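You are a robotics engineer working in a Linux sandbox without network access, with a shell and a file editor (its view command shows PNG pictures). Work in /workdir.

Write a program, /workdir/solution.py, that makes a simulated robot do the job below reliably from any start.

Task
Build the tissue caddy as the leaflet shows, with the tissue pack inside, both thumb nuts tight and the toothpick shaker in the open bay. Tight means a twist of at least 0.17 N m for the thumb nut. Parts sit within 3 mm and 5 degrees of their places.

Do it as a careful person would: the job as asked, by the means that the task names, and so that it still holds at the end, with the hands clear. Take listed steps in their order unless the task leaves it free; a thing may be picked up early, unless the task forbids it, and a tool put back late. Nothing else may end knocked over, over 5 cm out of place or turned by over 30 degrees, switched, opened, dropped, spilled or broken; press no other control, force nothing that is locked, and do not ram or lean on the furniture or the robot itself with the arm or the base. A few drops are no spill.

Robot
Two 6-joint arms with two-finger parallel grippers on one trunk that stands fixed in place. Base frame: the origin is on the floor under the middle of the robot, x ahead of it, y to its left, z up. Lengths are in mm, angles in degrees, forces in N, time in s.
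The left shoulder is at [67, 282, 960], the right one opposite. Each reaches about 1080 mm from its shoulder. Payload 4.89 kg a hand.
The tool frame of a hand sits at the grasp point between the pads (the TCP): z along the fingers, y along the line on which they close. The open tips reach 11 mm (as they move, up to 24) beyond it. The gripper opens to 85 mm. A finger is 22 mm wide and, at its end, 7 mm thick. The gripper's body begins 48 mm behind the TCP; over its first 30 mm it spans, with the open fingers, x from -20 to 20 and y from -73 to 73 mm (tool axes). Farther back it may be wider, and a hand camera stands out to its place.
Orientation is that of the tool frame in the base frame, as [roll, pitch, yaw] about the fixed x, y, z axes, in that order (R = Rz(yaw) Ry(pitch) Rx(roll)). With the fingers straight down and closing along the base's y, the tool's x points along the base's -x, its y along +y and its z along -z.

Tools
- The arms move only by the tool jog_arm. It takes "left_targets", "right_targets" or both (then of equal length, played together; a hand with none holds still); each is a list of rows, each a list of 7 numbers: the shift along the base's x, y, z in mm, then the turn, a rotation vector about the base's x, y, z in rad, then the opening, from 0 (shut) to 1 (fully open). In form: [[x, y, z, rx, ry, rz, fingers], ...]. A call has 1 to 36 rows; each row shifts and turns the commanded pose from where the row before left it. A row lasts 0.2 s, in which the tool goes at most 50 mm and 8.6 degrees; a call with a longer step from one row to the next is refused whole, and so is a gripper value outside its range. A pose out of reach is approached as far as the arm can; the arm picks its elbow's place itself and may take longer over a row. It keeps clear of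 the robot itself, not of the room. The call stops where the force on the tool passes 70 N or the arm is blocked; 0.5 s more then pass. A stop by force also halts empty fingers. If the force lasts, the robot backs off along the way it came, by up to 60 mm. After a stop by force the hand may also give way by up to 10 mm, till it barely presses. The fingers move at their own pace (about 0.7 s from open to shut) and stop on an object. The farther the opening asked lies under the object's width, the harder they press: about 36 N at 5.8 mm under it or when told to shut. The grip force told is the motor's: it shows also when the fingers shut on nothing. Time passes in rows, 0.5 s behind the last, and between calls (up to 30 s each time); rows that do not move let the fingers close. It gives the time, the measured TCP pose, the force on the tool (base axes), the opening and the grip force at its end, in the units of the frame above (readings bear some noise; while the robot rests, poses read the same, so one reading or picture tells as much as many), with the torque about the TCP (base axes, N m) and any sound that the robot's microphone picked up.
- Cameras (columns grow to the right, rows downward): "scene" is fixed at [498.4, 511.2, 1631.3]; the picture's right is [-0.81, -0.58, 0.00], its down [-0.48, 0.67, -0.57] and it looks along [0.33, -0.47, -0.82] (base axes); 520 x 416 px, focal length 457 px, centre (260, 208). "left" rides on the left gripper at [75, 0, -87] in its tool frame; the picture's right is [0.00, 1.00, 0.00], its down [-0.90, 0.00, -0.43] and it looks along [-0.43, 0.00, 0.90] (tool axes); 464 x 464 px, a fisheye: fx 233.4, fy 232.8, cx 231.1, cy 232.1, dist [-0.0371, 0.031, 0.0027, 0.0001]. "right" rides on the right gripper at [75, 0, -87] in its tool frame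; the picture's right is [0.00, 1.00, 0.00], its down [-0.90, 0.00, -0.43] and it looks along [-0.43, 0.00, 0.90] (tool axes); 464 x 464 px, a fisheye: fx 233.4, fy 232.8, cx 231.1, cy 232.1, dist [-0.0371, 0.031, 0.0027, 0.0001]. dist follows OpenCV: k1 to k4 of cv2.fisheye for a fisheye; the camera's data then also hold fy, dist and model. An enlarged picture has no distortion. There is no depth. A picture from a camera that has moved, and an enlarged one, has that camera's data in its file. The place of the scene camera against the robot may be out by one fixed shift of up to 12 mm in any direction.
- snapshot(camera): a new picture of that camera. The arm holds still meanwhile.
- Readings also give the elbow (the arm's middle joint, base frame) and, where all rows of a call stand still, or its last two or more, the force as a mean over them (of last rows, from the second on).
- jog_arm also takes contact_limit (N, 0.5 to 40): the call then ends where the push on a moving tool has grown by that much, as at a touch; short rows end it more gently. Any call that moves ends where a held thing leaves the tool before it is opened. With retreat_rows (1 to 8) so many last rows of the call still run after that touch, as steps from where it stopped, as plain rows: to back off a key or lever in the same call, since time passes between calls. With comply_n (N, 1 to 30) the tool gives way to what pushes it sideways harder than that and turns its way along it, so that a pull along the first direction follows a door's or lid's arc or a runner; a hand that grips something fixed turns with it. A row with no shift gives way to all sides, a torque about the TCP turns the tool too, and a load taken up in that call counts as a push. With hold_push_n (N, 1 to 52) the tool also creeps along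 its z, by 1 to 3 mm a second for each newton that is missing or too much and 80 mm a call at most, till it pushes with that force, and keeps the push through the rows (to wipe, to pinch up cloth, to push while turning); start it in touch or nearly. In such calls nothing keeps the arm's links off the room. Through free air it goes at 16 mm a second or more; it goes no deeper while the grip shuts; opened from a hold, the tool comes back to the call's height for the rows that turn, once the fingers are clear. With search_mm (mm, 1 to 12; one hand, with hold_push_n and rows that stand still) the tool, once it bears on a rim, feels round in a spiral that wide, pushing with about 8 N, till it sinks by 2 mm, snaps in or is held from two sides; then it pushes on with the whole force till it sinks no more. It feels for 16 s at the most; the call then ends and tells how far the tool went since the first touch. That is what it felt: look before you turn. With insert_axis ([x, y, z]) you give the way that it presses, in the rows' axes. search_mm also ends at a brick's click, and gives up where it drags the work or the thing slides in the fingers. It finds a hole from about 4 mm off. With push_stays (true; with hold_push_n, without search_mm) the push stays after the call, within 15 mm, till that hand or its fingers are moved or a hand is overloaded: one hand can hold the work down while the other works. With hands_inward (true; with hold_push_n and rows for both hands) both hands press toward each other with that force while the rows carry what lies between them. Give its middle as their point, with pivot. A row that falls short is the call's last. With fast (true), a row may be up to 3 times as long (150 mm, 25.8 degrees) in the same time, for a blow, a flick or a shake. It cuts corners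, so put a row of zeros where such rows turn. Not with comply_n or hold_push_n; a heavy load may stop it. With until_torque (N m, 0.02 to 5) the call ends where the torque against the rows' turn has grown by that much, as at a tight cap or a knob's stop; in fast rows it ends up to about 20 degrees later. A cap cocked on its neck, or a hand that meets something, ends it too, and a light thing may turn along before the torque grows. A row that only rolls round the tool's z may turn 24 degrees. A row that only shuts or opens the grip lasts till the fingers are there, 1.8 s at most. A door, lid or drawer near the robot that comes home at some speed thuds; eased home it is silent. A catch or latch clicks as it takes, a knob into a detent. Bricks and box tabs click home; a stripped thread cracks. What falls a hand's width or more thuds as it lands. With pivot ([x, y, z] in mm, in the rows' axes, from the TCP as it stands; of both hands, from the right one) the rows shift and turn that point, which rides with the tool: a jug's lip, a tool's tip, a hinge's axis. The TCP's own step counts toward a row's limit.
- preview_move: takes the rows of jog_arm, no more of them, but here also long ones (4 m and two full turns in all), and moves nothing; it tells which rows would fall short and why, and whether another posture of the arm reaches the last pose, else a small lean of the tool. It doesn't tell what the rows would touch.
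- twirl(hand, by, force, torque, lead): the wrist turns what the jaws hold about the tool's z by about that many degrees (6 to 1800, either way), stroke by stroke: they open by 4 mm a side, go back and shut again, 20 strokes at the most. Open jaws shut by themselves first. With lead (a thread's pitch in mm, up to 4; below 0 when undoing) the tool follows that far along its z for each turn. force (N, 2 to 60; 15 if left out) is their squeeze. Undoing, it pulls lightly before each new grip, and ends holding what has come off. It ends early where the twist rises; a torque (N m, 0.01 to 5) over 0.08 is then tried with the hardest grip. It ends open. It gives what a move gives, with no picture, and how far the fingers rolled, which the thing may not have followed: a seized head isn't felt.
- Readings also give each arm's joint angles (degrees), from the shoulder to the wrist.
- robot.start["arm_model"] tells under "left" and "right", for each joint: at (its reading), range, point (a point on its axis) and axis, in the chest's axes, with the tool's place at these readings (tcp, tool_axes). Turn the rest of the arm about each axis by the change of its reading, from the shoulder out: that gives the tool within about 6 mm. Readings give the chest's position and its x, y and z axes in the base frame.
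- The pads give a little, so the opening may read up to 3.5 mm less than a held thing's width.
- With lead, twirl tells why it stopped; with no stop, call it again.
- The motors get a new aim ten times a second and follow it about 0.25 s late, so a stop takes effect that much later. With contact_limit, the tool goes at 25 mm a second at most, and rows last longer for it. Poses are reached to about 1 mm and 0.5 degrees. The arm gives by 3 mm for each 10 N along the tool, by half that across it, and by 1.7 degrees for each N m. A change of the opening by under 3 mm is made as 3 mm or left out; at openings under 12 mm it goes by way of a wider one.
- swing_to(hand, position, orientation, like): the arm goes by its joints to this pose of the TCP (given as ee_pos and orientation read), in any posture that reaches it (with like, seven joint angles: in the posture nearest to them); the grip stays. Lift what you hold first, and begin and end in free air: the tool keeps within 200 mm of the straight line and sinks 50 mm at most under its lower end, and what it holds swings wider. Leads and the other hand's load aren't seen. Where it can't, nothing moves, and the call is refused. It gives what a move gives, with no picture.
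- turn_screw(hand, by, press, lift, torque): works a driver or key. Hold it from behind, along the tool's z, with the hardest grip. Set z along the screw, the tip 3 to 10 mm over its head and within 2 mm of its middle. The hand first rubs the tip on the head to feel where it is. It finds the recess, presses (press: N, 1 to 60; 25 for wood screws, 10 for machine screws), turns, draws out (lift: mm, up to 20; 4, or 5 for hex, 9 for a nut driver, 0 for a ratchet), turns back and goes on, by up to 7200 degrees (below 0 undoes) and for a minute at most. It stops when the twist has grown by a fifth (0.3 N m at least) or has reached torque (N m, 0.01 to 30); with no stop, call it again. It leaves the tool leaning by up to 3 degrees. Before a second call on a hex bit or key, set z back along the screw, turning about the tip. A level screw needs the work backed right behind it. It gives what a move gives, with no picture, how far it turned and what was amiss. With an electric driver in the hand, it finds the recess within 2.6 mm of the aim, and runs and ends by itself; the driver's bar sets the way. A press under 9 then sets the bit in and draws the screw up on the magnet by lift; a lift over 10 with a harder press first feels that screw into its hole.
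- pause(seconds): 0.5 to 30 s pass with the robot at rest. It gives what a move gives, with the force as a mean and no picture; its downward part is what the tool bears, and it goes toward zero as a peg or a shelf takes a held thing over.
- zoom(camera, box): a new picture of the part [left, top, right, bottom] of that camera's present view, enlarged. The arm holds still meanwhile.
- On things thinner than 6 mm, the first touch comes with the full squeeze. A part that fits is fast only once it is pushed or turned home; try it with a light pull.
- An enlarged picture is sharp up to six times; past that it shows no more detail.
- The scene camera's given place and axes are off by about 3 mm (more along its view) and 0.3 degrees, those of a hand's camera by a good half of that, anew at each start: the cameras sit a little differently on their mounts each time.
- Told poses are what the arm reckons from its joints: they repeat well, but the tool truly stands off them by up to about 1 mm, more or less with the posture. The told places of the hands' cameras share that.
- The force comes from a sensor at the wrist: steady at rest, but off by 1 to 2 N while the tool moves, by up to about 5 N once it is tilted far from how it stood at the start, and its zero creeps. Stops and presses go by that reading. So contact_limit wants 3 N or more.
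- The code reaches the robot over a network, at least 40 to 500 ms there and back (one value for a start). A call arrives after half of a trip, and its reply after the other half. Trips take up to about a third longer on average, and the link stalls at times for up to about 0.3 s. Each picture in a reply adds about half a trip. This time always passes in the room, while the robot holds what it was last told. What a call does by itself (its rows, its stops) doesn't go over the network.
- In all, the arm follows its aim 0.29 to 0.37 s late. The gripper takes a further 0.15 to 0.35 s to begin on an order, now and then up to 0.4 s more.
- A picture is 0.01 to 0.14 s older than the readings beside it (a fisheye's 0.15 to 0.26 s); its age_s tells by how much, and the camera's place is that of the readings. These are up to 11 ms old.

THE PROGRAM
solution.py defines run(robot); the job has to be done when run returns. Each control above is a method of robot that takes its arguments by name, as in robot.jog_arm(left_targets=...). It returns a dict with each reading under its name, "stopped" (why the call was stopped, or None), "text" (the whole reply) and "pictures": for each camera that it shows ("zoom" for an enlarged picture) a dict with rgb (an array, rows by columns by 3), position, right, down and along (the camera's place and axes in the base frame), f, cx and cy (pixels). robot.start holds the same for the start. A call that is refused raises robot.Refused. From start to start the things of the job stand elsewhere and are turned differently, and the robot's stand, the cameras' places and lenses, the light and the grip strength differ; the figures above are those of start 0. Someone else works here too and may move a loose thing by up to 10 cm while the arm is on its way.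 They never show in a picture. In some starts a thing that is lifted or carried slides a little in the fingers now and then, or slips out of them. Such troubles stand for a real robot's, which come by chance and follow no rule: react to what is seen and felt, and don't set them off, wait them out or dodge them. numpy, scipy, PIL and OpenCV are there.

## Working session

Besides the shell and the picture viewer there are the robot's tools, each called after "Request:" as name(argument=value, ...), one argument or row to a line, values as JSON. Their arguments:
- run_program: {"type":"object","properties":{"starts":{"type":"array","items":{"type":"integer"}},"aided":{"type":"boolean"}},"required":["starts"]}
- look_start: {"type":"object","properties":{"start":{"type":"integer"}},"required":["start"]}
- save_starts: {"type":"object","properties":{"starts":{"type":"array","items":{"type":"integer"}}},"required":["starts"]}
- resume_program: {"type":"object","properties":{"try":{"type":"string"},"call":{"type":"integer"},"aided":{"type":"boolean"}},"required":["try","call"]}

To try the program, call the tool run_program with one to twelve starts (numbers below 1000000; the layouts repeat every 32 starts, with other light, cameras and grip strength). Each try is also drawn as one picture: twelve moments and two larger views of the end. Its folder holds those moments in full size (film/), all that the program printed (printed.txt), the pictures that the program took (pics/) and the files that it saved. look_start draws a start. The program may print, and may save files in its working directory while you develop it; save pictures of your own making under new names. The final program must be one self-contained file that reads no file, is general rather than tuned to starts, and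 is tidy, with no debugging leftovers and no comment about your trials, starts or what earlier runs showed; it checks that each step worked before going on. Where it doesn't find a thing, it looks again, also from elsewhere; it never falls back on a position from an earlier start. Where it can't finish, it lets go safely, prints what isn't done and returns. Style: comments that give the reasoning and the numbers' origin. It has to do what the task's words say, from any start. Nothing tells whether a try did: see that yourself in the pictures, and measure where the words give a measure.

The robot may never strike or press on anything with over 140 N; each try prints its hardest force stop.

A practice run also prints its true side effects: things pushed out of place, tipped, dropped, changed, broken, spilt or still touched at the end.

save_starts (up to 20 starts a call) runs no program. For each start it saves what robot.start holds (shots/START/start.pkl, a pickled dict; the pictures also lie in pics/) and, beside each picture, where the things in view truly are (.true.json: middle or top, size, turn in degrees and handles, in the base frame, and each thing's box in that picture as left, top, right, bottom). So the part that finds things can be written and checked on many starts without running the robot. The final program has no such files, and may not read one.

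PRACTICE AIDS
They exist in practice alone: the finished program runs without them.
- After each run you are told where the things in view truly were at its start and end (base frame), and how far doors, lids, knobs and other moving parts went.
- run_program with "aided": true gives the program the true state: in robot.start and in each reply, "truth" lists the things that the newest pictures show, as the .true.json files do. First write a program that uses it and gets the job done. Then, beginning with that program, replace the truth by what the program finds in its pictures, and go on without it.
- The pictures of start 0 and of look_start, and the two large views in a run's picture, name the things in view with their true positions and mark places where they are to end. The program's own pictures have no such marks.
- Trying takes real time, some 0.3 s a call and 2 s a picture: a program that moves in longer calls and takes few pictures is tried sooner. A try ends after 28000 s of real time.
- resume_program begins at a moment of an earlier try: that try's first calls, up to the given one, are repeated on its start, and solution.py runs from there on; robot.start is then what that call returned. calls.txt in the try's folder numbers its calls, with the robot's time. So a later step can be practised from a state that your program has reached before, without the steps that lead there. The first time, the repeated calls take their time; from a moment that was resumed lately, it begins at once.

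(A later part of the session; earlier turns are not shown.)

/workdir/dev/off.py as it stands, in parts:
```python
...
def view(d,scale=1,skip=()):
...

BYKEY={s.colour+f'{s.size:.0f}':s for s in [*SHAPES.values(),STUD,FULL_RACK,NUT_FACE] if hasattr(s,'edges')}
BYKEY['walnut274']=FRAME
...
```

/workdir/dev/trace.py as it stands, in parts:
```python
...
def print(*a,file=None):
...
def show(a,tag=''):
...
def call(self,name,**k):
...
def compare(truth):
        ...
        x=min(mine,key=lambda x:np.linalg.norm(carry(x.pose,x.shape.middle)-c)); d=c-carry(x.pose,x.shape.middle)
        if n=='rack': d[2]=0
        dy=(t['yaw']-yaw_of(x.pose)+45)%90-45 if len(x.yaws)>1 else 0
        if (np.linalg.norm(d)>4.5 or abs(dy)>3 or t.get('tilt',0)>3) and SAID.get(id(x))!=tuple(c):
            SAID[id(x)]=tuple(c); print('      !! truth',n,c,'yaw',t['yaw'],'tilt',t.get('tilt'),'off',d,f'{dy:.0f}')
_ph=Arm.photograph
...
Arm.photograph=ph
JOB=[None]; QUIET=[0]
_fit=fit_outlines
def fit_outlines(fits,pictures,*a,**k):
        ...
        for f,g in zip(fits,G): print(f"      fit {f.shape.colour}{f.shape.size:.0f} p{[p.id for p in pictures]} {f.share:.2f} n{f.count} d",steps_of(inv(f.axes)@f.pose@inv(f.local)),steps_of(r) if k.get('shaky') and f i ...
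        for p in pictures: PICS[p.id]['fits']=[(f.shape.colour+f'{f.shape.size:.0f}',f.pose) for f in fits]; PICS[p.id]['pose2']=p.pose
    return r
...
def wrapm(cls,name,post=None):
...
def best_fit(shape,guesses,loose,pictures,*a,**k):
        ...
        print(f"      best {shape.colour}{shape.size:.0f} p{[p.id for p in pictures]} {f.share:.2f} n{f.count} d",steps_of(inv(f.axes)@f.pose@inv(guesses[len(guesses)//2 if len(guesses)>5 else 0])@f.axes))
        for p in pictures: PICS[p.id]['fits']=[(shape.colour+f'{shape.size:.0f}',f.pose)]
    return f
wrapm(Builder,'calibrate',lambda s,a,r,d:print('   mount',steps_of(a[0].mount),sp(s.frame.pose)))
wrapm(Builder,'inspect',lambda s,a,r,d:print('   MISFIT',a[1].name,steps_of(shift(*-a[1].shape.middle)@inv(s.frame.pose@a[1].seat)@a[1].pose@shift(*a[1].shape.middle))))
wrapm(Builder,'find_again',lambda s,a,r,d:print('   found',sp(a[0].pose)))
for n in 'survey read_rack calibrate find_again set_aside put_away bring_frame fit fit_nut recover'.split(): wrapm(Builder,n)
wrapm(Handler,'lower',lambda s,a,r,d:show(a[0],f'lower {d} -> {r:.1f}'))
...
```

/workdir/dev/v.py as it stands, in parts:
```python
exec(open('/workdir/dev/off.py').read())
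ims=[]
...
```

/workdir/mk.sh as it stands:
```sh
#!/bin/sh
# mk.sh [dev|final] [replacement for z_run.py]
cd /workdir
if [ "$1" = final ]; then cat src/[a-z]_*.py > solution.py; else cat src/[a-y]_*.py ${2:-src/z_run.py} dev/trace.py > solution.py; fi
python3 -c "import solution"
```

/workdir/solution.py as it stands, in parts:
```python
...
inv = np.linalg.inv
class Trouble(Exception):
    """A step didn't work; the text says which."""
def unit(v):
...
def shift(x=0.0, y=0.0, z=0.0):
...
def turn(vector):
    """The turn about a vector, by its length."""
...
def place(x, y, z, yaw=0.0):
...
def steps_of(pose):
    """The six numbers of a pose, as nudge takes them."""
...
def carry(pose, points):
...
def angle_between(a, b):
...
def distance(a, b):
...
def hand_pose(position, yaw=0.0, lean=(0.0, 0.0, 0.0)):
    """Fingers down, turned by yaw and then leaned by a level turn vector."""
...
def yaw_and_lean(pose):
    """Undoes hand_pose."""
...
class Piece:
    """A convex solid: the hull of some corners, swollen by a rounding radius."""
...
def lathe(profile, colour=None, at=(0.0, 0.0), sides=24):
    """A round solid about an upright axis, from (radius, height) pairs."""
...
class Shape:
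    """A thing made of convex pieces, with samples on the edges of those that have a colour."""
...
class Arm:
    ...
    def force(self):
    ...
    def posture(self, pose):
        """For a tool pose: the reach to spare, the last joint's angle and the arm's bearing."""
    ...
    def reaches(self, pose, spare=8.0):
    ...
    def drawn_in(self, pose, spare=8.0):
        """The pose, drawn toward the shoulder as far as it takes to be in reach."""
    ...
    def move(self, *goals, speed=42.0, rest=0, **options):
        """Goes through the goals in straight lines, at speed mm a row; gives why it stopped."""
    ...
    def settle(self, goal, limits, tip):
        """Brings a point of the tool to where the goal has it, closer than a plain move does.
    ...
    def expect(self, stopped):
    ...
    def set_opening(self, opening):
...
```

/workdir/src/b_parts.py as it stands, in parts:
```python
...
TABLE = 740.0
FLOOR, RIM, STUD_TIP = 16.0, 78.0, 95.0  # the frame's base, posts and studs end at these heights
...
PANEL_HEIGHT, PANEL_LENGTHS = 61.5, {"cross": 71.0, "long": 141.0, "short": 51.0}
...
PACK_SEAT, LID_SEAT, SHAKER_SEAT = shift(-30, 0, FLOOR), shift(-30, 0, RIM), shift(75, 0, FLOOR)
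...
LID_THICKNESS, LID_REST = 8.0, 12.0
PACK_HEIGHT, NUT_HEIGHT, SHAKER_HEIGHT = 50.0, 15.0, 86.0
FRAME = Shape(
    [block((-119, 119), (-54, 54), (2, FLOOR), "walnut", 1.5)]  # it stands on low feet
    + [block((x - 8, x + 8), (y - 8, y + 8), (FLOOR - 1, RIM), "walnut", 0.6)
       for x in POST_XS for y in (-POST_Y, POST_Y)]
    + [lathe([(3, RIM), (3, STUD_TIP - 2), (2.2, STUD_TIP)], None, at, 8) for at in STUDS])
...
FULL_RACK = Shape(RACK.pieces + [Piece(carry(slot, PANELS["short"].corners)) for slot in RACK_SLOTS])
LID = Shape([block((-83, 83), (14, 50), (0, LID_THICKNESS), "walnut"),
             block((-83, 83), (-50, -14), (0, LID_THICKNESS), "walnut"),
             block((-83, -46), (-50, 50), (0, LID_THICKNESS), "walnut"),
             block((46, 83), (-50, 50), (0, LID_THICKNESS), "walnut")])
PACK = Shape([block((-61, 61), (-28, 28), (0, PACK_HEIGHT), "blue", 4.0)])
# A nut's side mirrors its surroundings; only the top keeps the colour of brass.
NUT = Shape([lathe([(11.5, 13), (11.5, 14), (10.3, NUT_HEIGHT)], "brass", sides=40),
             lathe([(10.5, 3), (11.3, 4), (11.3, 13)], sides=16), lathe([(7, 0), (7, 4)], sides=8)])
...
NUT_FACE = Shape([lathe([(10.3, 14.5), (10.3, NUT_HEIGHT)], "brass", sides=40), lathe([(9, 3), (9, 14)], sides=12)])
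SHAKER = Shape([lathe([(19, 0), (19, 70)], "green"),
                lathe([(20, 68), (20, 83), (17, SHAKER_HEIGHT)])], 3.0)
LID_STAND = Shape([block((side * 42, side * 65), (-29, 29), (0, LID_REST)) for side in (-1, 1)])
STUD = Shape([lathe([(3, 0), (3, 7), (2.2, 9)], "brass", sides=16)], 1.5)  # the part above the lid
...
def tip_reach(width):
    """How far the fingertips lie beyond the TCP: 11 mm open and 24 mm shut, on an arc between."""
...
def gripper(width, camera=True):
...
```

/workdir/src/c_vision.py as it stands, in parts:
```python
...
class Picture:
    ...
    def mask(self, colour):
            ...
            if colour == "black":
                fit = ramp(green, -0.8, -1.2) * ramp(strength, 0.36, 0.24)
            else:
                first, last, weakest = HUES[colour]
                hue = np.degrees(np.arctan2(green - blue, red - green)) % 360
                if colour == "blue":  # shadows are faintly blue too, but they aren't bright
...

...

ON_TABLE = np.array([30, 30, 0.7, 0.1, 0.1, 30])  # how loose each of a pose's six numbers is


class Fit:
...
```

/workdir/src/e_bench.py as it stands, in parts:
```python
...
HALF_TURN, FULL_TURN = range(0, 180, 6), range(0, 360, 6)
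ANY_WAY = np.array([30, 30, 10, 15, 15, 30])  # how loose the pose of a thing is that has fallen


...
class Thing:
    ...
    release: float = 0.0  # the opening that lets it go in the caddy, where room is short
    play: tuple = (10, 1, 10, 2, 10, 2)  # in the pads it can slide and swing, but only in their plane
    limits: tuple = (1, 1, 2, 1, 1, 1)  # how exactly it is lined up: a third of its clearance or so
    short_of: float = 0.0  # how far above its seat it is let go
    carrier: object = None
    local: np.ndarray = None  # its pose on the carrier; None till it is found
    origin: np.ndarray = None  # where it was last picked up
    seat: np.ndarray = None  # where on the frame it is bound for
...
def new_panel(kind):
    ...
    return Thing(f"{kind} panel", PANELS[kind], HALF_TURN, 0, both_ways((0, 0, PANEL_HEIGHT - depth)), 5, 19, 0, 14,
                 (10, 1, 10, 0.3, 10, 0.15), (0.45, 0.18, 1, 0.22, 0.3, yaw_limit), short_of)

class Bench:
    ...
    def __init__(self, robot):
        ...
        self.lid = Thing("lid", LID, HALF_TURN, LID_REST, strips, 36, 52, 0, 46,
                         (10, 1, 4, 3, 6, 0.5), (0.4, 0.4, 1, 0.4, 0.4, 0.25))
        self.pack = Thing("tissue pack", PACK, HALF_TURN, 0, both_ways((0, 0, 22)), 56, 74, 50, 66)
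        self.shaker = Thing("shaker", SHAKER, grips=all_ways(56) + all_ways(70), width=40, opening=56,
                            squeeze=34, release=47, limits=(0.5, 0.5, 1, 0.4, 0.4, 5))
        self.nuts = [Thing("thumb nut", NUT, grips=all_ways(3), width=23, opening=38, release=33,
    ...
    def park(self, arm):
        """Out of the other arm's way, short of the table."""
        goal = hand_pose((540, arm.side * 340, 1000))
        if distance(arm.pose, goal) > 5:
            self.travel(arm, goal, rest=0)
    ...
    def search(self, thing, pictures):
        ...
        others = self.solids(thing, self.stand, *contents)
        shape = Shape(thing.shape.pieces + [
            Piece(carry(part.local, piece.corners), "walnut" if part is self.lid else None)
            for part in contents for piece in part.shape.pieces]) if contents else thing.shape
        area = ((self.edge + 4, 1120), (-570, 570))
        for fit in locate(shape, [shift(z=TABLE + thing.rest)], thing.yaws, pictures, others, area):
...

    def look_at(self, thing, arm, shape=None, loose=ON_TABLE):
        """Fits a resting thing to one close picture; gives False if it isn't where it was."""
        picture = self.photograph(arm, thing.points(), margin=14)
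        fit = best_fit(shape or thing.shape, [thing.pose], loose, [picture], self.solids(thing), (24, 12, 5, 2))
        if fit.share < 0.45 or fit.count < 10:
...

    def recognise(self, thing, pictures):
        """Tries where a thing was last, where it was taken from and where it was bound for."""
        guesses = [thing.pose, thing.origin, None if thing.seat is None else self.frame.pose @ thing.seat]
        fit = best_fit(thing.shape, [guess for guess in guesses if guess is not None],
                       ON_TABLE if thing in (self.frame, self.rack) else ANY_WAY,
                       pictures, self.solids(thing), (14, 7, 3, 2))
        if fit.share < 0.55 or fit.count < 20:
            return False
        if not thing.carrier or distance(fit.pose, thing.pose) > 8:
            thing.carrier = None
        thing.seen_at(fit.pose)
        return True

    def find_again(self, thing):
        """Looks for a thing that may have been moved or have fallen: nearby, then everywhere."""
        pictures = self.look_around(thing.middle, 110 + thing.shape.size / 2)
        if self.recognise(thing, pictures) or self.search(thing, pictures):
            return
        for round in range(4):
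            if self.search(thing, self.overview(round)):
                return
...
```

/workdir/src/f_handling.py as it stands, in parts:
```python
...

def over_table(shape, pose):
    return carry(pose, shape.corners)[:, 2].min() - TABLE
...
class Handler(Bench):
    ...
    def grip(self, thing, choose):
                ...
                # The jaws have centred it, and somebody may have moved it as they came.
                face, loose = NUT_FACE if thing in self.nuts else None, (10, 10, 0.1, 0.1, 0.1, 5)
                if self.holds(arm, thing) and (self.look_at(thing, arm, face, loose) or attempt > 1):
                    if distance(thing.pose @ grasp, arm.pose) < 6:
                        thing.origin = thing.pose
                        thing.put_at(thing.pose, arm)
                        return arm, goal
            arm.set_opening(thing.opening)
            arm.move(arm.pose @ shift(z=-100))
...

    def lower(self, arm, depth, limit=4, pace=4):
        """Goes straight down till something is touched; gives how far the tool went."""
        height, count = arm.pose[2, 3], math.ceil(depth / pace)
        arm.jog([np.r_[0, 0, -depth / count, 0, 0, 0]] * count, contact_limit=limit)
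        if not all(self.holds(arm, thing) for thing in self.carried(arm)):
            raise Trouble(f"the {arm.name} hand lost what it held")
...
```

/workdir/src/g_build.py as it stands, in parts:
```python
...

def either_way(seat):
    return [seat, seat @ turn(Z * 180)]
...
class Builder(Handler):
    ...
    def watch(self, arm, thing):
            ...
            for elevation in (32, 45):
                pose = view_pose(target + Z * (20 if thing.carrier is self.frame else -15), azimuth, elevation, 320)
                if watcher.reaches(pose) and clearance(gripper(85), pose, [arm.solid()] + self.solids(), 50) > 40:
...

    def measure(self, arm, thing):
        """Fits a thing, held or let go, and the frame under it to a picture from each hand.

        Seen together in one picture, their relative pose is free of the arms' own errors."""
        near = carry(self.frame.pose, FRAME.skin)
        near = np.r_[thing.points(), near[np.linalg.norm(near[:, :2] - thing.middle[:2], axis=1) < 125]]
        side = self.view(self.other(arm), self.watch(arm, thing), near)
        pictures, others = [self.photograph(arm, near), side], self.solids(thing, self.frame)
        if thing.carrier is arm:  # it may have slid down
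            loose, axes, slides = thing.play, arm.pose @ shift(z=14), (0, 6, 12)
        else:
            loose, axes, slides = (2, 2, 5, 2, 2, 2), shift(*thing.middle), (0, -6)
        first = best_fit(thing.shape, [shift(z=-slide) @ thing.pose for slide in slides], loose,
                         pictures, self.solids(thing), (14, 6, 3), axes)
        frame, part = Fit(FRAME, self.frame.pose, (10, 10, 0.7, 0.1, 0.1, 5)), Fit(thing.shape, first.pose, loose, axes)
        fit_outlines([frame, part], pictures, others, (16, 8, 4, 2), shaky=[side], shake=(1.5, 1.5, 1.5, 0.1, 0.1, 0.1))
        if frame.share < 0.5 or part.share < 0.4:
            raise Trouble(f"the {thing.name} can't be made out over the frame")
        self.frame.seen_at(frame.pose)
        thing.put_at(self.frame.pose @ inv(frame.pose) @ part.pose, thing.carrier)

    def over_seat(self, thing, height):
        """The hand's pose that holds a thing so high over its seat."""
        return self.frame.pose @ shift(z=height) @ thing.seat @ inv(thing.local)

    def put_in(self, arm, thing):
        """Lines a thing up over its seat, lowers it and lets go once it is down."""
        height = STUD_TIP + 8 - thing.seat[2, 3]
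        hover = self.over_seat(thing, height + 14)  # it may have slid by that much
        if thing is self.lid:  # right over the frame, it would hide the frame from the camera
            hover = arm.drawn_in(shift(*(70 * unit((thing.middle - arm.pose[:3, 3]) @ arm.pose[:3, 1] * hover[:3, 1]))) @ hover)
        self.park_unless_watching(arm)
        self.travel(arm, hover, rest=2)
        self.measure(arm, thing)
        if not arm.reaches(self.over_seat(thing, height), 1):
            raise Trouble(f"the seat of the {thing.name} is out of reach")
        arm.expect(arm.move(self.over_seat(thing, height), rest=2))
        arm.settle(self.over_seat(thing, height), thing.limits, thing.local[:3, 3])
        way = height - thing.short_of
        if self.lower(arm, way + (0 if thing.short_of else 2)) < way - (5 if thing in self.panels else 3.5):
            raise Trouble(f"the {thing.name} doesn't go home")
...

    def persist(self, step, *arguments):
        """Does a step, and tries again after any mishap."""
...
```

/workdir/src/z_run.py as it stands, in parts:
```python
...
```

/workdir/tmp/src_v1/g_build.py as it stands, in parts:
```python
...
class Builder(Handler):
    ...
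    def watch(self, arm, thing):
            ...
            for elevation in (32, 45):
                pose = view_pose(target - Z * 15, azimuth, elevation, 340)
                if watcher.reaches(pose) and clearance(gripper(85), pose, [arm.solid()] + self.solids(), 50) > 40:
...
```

```bash
cd /workdir && cp -r src tmp/src_v2 && python3 - <<'E'
import re
def sub(f,a,b,n=1):
    s=open(f).read(); assert s.count(a)>=1,(f,a); open(f,'w').write(s.replace(a,b) if n==0 else s.replace(a,b,n))
B='src/b_parts.py'
sub(B,'''SHAKER = Shape([lathe([(19, 0), (19, 70)], "green"),
                lathe([(20, 68), (20, 83), (17, SHAKER_HEIGHT)])], 3.0)
''','''CAP_PROFILE = [(20, 68), (20, 83), (17, SHAKER_HEIGHT)]
SHAKER = Shape([lathe([(16, 0), (19, 3), (19, 68)], "green"), lathe(CAP_PROFILE)], 3.0)
SHAKER_CAP = Shape([lathe(CAP_PROFILE, "white")], 3.0)  # all that shows of it in the dark bay
''')
sub(B,'''PACK = Shape(''','''CLOSED_FRAME = Shape(FRAME.pieces + [Piece(carry(LID_SEAT, piece.corners), "walnut") for piece in LID.pieces])
PACK = Shape(''')
C='src/c_vision.py'
sub(C,'''                fit = ramp(green, -0.8, -1.2) * ramp(strength, 0.36, 0.24)
''','''                fit = ramp(green, -0.8, -1.2) * ramp(strength, 0.36, 0.24)
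            elif colour == "white":
                fit = ramp(green, -1.0, -0.7) * ramp(strength, 0.16, 0.10)
''')
sub(C,'''ON_TABLE = np.array([30, 30, 0.7, 0.1, 0.1, 30])  # how loose each of a pose's six numbers is
''','''# How loose each of a pose's six numbers is: at rest on the table, on a known level, and fallen.
ON_TABLE, ON_LEVEL, ANY_WAY = (30, 30, 0.7, 0.1, 0.1, 30), (10, 10, 0.05, 0.02, 0.02, 5), (30, 30, 10, 15, 15, 30)
''')
E_='src/e_bench.py'
sub(E_,'''ANY_WAY = np.array([30, 30, 10, 15, 15, 30])  # how loose the pose of a thing is that has fallen
''','')
sub(E_,'''    play: tuple = (10, 1, 10, 2, 10, 2)  # in the pads it can slide and swing, but only in their plane
''','''    play: tuple = (10, 0.1, 10, 0.02, 10, 0.02)  # in the pads it can slide and swing, but only in their plane
''')
sub(E_,'''    short_of: float = 0.0  # how far above its seat it is let go
''','''    short_of: float = 0.0  # how far above its seat it is let go
    slack: float = 3.0  # how far from its seat it may seem to be: more if its outline is vague
    top: Shape = None  # what shows of it in its seat, where that isn't its shape
''')
sub(E_,"(10, 1, 10, 0.3, 10, 0.15), (0.45","(10, 0.3, 10, 0.02, 10, 0.1), (0.45")
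sub(E_,"(10, 1, 4, 3, 6, 0.5), (0.4","(10, 1, 4, 1, 6, 0.3), (0.4")
sub(E_,'''both_ways((0, 0, 22)), 56, 74, 50, 66)''','''both_ways((0, 0, 22)), 56, 74, 50, 66,
                          limits=(0.6, 0.6, 1, 0.6, 0.6, 1), slack=6)''')
sub(E_,"squeeze=34, release=47, limits=(0.5, 0.5, 1, 0.4, 0.4, 5))","squeeze=34, release=47, limits=(0.5, 0.5, 1, 0.4, 0.4, 5), slack=6, top=SHAKER_CAP)")
sub(E_,'''        """Out of the other arm's way, short of the table."""
        goal = hand_pose((540, arm.side * 340, 1000))
''','''        """Out of the other arm's way: short of the table, unless there is a load that could drop."""
        goal = hand_pose((self.edge + 110, arm.side * 420, 980) if self.carried(arm) else (540, arm.side * 340, 1000))
''')
sub(E_,'''        shape = Shape(thing.shape.pieces + [
            Piece(carry(part.local, piece.corners), "walnut" if part is self.lid else None)
            for part in contents for piece in part.shape.pieces]) if contents else thing.shape
''','''        shape = Shape(thing.shape.pieces + [Piece(carry(part.local, piece.corners)) for part in contents
                                            for piece in part.shape.pieces]) if contents else thing.shape
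''')
sub(E_,'''    def look_at(self, thing, arm, shape=None, loose=ON_TABLE):''','''    def look_at(self, thing, arm, shape=None, loose=ON_TABLE, widths=(24, 12, 5, 2)):''')
sub(E_,"self.solids(thing), (24, 12, 5, 2))","self.solids(thing), widths)")
s=open(E_).read(); i=s.index('    def recognise('); j=s.index('    def find_again(')
s=s[:i]+'''    def recognise(self, thing, pictures):
        """Tries where a thing was last, where it was taken from and where it was bound for."""
        guesses = [(thing.shape, pose) for pose in (thing.pose, thing.origin) if pose is not None]
        if thing.seat is not None:
            guesses.append((thing.top or thing.shape, self.frame.pose @ thing.seat))
        fits = []
        # A free pose always fits a little better, so a thing counts as level unless that is plainly wrong.
        for loose, trust in [(ON_TABLE, 1.0)] + [(ANY_WAY, 0.6)] * (thing not in (self.frame, self.rack)):
            for shape, guess in guesses:
                fit = best_fit(shape, [guess], loose, pictures, self.solids(thing), (14, 7, 3, 2))
                if fit.share > 0.5 and fit.count >= 20:
                    fits.append((fit.count * fit.share * trust, fit.pose))
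        if fits:
            pose = max(fits, key=lambda pair: pair[0])[1]
            if distance(pose, thing.pose) > 8:
                thing.carrier = None
            thing.seen_at(pose)
        return bool(fits)

'''+s[j:]
open(E_,'w').write(s)

F='src/f_handling.py'
sub(F,'''                face, loose = NUT_FACE if thing in self.nuts else None, (10, 10, 0.1, 0.1, 0.1, 5)
                if self.holds(arm, thing) and (self.look_at(thing, arm, face, loose) or attempt > 1):
                    if distance(thing.pose @ grasp, arm.pose) < 6:
                        thing.origin = thing.pose
                        thing.put_at(thing.pose, arm)
                        return arm, goal
''','''                face = NUT_FACE if thing in self.nuts else None
                if self.holds(arm, thing) and (self.look_at(thing, arm, face, ON_LEVEL) or attempt > 1):
                    if distance(thing.pose @ grasp, arm.pose) < 6:
                        thing.origin = thing.pose
                        thing.put_at(thing.pose if thing is self.frame else squared(thing, arm), arm)
                        return arm, goal
''')
sub(F,'''def over_table(shape, pose):''','''def squared(thing, arm):
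    """A gripped thing's pose once the pads have set its sides upright between them."""
    closing, up, pivot = arm.pose[:3, 1], thing.pose[:3, 2], carry(arm.pose, Z * 14)
    lean = unit(np.cross(closing, up)) * math.degrees(math.asin(closing @ up))
    return shift(*pivot) @ turn(lean) @ shift(*-pivot) @ thing.pose


def over_table(shape, pose):''')
sub(F,'''    def lower(self, arm, depth, limit=4, pace=4):
        """Goes straight down till something is touched; gives how far the tool went."""
        height, count = arm.pose[2, 3], math.ceil(depth / pace)
        arm.jog([np.r_[0, 0, -depth / count, 0, 0, 0]] * count, contact_limit=limit)
''','''    def lower(self, arm, depth, limit=4, pace=3):
        """Goes straight down till something is touched; gives how far the tool went."""
        height, count = arm.pose[2, 3], math.ceil(depth / pace)
        arm.jog([np.r_[0, 0, -depth / count, 0, 0, 0]] * count, contact_limit=limit)
''')

G='src/g_build.py'
s=open(G).read()
i=s.index('    def measure('); j=s.index('    def persist(')
s=s[:i]+'''    def measure(self, arm, thing):
        """Fits a held thing and the frame under it to a picture from each hand.

        Seen together in one picture, their relative pose is free of the arms' own errors."""
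        near = carry(self.frame.pose, self.frame.shape.skin)
        near = np.r_[thing.points(), near[np.linalg.norm(near[:, :2] - thing.middle[:2], axis=1) < 125]]
        side = self.view(self.other(arm), self.watch(arm, thing), near)
        pictures, others = [self.photograph(arm, near), side], self.solids(thing, self.frame)
        self.park(self.other(arm))
        pads, slid = arm.pose @ shift(z=14), [shift(z=-slide) @ thing.pose for slide in (0, 6, 12)]
        part = best_fit(thing.shape, slid, thing.play, pictures, self.solids(thing), (14, 6, 3), pads)
        frame = Fit(self.frame.shape, self.frame.pose, (10, 10, 0.7, 0.1, 0.1, 5))
        fit_outlines([frame, part], pictures, others, (16, 8, 4, 2), shaky=[side], shake=(1.5, 1.5, 1.5, 0.1, 0.1, 0.1))
        if frame.share < 0.5 or part.share < 0.4:
            raise Trouble(f"the {thing.name} can't be made out over the frame")
        self.frame.seen_at(frame.pose)
        thing.put_at(self.frame.pose @ inv(frame.pose) @ part.pose, arm)

    def over_seat(self, thing, height, offset=(0, 0)):
        """The hand's pose that holds a thing so high over its seat."""
        return self.frame.pose @ thing.seat @ shift(*offset, height) @ inv(thing.local)

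    def put_in(self, arm, thing):
        """Lines a thing up over its seat, lowers it and lets go once it is down."""
        height = STUD_TIP + 8 - thing.seat[2, 3]
        hover = self.over_seat(thing, height + 14)  # it may have slid by that much
        if thing is self.lid:  # right over the frame, it would hide the frame from the camera
            across = unit((thing.middle - arm.pose[:3, 3]) @ arm.pose[:3, 1] * hover[:3, 1])
            hover = arm.drawn_in(shift(*(70 * across)) @ hover)
        self.park(self.other(arm))
        self.travel(arm, hover, rest=2)
        self.measure(arm, thing)
        if not arm.reaches(self.over_seat(thing, height), 1):
            raise Trouble(f"the seat of the {thing.name} is out of reach")
        way = height - thing.short_of
        for offset in NEAR_MISSES:
            arm.expect(arm.move(self.over_seat(thing, height, offset), speed=15, rest=2))
            arm.settle(self.over_seat(thing, height, offset), thing.limits, thing.local[:3, 3])
            lack = way - self.lower(arm, way + (0 if thing.short_of else 7))
            if lack < 14:  # it is past the tops of the posts and studs
                break
        if abs(lack) > 5:
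            raise Trouble(f"the {thing.name} doesn't go home")
        # Had somebody moved the frame meanwhile, the thing would now stand beside its seat.
        before = self.frame.pose
        if thing is not self.lid and not (self.look_at(self.frame, arm, None, ON_LEVEL, (8, 4, 2))
                                          and distance(before, self.frame.pose) < 4):
            raise Trouble("the frame has moved")
        self.frame.put_at(before)
        self.release(arm, thing, thing.release, self.frame)
        thing.put_at(self.frame.pose @ thing.seat, self.frame)
        if thing.short_of:
            self.press_home(arm, thing)
        arm.expect(arm.move(arm.drawn_in(shift(z=70) @ arm.pose), rest=2))
        if not self.look_at(thing, arm, thing.top, ON_LEVEL, (8, 4, 2)):
            raise Trouble(f"the {thing.name} isn't seen in its place")

    def press_home(self, arm, panel):
        """Presses on a panel with the shut fingertips; where they come to rest tells its height."""
        arm.set_opening(0)
        above = over_table(gripper(0), arm.pose) - FLOOR - PANEL_HEIGHT
        above -= self.lower(arm, above + 7, limit=6)
        arm.expect(arm.move(shift(z=20) @ arm.pose, speed=15))
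        arm.set_opening(panel.opening)
        if abs(above) > 4:
            raise Trouble(f"the {panel.name} isn't down")

    def sits(self, thing, seats):
        """Whether a thing was last seen in one of its seats."""
        if thing.carrier in self.arms:
            return False
        for seat in seats:
            error = inv(self.frame.pose @ seat) @ thing.pose
            off = carry(error, thing.shape.middle) - thing.shape.middle
            turned = angle_between(error[:3, 2], Z) if len(thing.yaws) == 1 else np.linalg.norm(steps_of(error)[3:])
            if np.linalg.norm(off[:2]) < thing.slack and abs(off[2]) < thing.slack and turned < 5:
                thing.put_at(self.frame.pose @ seat, self.frame)
                return True
        return False

    def fit(self, thing, seats):
        if not self.sits(thing, seats):
            self.put_in(self.pick(thing, seats), thing)
        if not self.sits(thing, seats):
            raise Trouble(f"the {thing.name} doesn't sit in its place")
        if thing is self.lid:  # from now on it is seen as a part of the frame
            self.frame.shape, self.lid.local, self.lid.carrier = CLOSED_FRAME, None, None

    def start_nut(self, arm, nut):
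        """Sets a nut on its stud and turns it till the thread has taken it."""
        # A right-hand thread wants a clockwise turn, so the wrist begins near its other end.
        hover = self.over_seat(nut, 28)
        yaw = yaw_and_lean(hover)[0] + arm.posture(hover)[1] + 140
        self.park(self.other(arm))
        self.travel(arm, hand_pose(hover[:3, 3], yaw), rest=2)
        seat = self.frame.pose @ nut.seat
        picture = self.photograph(arm, carry(seat, STUD.corners), 20)
        guesses = [shift(i, j) @ seat for i in (-4, 0, 4) for j in (-4, 0, 4)]
        stud = best_fit(STUD, guesses, (5, 5, 0.1, 0.01, 0.01, 0.01), [picture], [(NUT, nut.pose)], (14, 6, 2))
        if stud.share < 0.5 or stud.count < 12:
            raise Trouble("the stud can't be made out")
        self.frame.put_at(shift(*(stud.pose - seat)[:2, 3]) @ self.frame.pose)
        goal = hand_pose((stud.pose + arm.pose - nut.pose)[:3, 3] + Z * 20, yaw)
        arm.expect(arm.move(goal, rest=2))
        arm.settle(goal, nut.limits, nut.local[:3, 3])
        free, held = arm.force[2], nut.local
        self.lower(arm, 17, limit=3, pace=2)
        # From here on it must not be lifted unless it proves loose: the caddy would come along.
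        nut.put_at(self.frame.pose @ shift(z=NUT_RUN) @ nut.seat, self.frame)
        arm.expect(arm.jog([np.radians([0, 0, 0, 0, 0, -8])] * 34, hold_push_n=3))
        # On the thread, a short pull meets the weight of the caddy's corner, which is 4 N.
        arm.expect(arm.jog([np.r_[0, 0, 1.2, 0, 0, 0]] * 4 + [np.zeros(6)] * 4))
        if free - arm.force[2] < 1.8:
            nut.carrier, nut.local = arm, held
            raise Trouble("the thread doesn't take the thumb nut")
        arm.expect(arm.jog([np.r_[0, 0, -3.6, 0, 0, 0], np.zeros(6)]))
        self.release(arm, nut, nut.opening, self.frame)

    def tighten(self, nut):
        """Runs a nut down its thread, 1 mm a turn, and twists it well past the task's 0.17 N m."""
        seat = self.frame.pose @ nut.seat
        arm = max(self.arms, key=lambda arm: min(60, arm.posture(hand_pose(nut.middle + Z * 120))[0])
                  - distance(arm.pose, seat) / 100)
        self.park(self.other(arm))
        arm.opening, yaw = nut.opening, arm.posture(hand_pose(nut.middle))[2]
        self.travel(arm, hand_pose(nut.middle + Z * 45, yaw), rest=2)
        left = nut.pose[2, 3] - seat[2, 3]
        if not self.look_at(nut, arm, None, ON_LEVEL, (24, 12, 5, 2)) or distance(nut.pose, seat) > left + 4:
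            raise Trouble("the thumb nut isn't seen on its stud")
        axis = nut.pose[:2, 3]
        for _ in range(7):
            # The pads cover the nut's whole rim, and stay 3 mm clear of the lid as it comes down.
            arm.set_opening(nut.release)
            arm.expect(arm.move(hand_pose((*axis, seat[2, 3] + max(left + 2.5, 3.5) + tip_reach(nut.width)), yaw),
                                speed=8, rest=1))
            reply = self.link.call("twirl", hand=arm.name, by=1500, lead=1.0, torque=0.25)
            arm.opening, why, yaw = arm.width, reply["stopped"] or "", yaw_and_lean(arm.pose)[0]
            left = max(0, left - reply["fingers rolled"] / 360)
            nut.put_at(shift(z=left) @ seat, self.frame)
            slipped_at = re.search(r"about ([\\d.]+) N m", why)
            if "torque asked for" in why or slipped_at and float(slipped_at[1]) >= 0.19:
                return self.release(arm, nut, nut.release, self.frame)
            if "nothing" in why:
                raise Trouble("the thumb nut came off its stud")
        raise Trouble("the thumb nut doesn't get tight")

    def fit_nut(self, nut, stud):
        seats = any_way(shift(*stud, RIM + LID_THICKNESS))
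        off = (nut.pose - self.frame.pose @ seats[0])[:3, 3]
        if nut.carrier in self.arms or np.linalg.norm(off[:2]) > 10 or off[2] < -10:
            self.start_nut(self.pick(nut, seats, leans=(0,)), nut)
        else:  # a nut beside the stud would be 14 mm off its axis
            nut.put_at(self.frame.pose @ shift(z=np.clip(off[2], 0, NUT_RUN)) @ nut.seat, self.frame)
        self.tighten(nut)

    def recover(self, start_afresh):
        """After a mishap: gets the hands clear, and looks for whatever may be out of place."""
        for arm in self.arms:
            for thing in self.carried(arm):
                if thing is self.frame or not self.holds(arm, thing):
                    thing.put_at(thing.pose)
            if not self.carried(arm) and arm.opening < arm.width - 1:
                arm.set_opening(arm.width + 9)
            if arm.pose[2, 3] < TABLE + 190:
                arm.expect(arm.move(arm.drawn_in(shift(z=TABLE + 190 - arm.pose[2, 3]) @ arm.pose), speed=12))
        for thing in self.things():
            if thing.carrier in self.arms:
                if start_afresh:
                    self.put_away(thing.carrier, thing)
            elif thing.local is not None and (thing is self.frame or thing in self.doubted):
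                self.find_again(thing)

'''+s[j:]
s=s.replace('''def either_way(seat):''','''# Where a part is tried, along and across: as measured, and then about one clearance to each side.
NEAR_MISSES = ((0, 0), (0, 0.8), (0, -0.8), (1.4, 0), (-1.4, 0))
NUT_RUN = 5.0  # a nut that the thread has just taken stands this high over the lid


def either_way(seat):''')
s=s.replace("target + Z * (20 if thing.carrier is self.frame else -15)","target - Z * 15")
open(G,'w').write(s)

T='dev/trace.py'
sub(T,'''wrapm(Builder,'inspect',lambda s,a,r,d:print('   MISFIT',a[1].name,steps_of(shift(*-a[1].shape.middle)@inv(s.frame.pose@a[1].seat)@a[1].pose@shift(*a[1].shape.middle))))''',
'''wrapm(Builder,'put_in',lambda s,a,r,d:print('   MISFIT',a[1].name,steps_of(shift(*-a[1].shape.middle)@inv(s.frame.pose@a[1].seat)@a[1].pose@shift(*a[1].shape.middle))[[0,1,5]]))
_ex=Arm.jog
def jog(self,rows,**k):
    r=_ex(self,rows,**k)
    if len(rows)==8 and rows[0][2]==1.2: show(self,'PULL')
    return r
Arm.jog=jog''')
sub(T,"fit fit_nut recover'","fit fit_nut recover tighten press_home'")
sub('dev/off.py',"STUD,FULL_RACK,NUT_FACE]","STUD,FULL_RACK,NUT_FACE,SHAKER_CAP,CLOSED_FRAME]")
E
./mk.sh; python3 -c "
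import solution as s
print(s.CLOSED_FRAME.size,s.FRAME.size,s.SHAKER_CAP.size)"
```

```text
273.17073415722996 273.17073415722996 59.36328831862332
```

```bash
cd /workdir && cat > dev/ed.py <<'E'
def sub(f,a,b,n=1):
    f=f if '/' in f else __import__('glob').glob(f'/workdir/src/{f}_*.py')[0]
    s=open(f).read(); assert s.count(a)>=1,(f,a); open(f,'w').write(s.replace(a,b) if n==0 else s.replace(a,b,n))
def between(f,a,b,new):
    f=f if '/' in f else __import__('glob').glob(f'/workdir/src/{f}_*.py')[0]
    s=open(f).read(); i=s.index(a); j=s.index(b,i+1) if b else len(s); open(f,'w').write(s[:i]+new+s[j:])
E
python3 - <<'E'
exec(open('/workdir/dev/ed.py').read())
sub('g','''        arm = max(self.arms, key=lambda arm: min(60, arm.posture(hand_pose(nut.middle + Z * 120))[0])
                  - distance(arm.pose, seat) / 100)
''','''        arm = min(self.arms, key=lambda arm: (arm.posture(hand_pose(nut.middle))[0] < 8, distance(arm.pose, seat)))
''')
sub('g','''        if not self.look_at(nut, arm, None, ON_LEVEL, (24, 12, 5, 2)) or distance(nut.pose, seat) > left + 4:''',
'''        if not self.look_at(nut, arm, None, ON_LEVEL) or distance(nut.pose, seat) > 10:''')
s=open('dev/trace.py').read()
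s=s.replace("(f.shape.colour+f'{f.shape.size:.0f}',f.pose)","(key(f.shape),f.pose)").replace("(shape.colour+f'{shape.size:.0f}',f.pose)","(key(shape),f.pose)").replace("JOB=[None];","key=lambda s:s.colour+f'{s.size:.0f}'+'c'*(len(s.pieces)>10)\nJOB=[None];")
# one line for the frame and what it carries
s=s.replace("        if n=='rack': d[2]=0\n","        if n in('rack','frame'): d[2]=0\n        if x.carrier is JOB[0].frame and np.linalg.norm(d)<7: continue\n").replace("if (np.linalg.norm(d)>4.5 or abs(dy)>3 or t.get('tilt',0)>3) and SAID.get(id(x))!=tuple(c):\n            SAID[id(x)]=tuple(c)","if (np.linalg.norm(d)>5 or abs(dy)>3 or abs(t.get('tilt',0)-angle_between(x.pose[:3,2],Z))>4) and (n,*c) not in SAID:\n            SAID[(n,*c)]=1")
open('dev/trace.py','w').write(s)
sub('dev/off.py',"BYKEY={s.colour+f'{s.size:.0f}':s","BYKEY={s.colour+f'{s.size:.0f}'+'c'*(len(s.pieces)>10):s")
E
cat > dev/sum.sh <<'E'
#!/bin/sh
# sum.sh batch
for d in /workdir/runs/$1_start*; do echo "== $(basename $d) $(grep END $d/trace.txt)"; grep "trying again\|Not done\|Error\|!! truth\|heard\|left the tool" $d/trace.txt | cut -c1-${2:-150} | head -${3:-14}; done
E
chmod +x dev/sum.sh; ./mk.sh
```

```text
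(no output)
```

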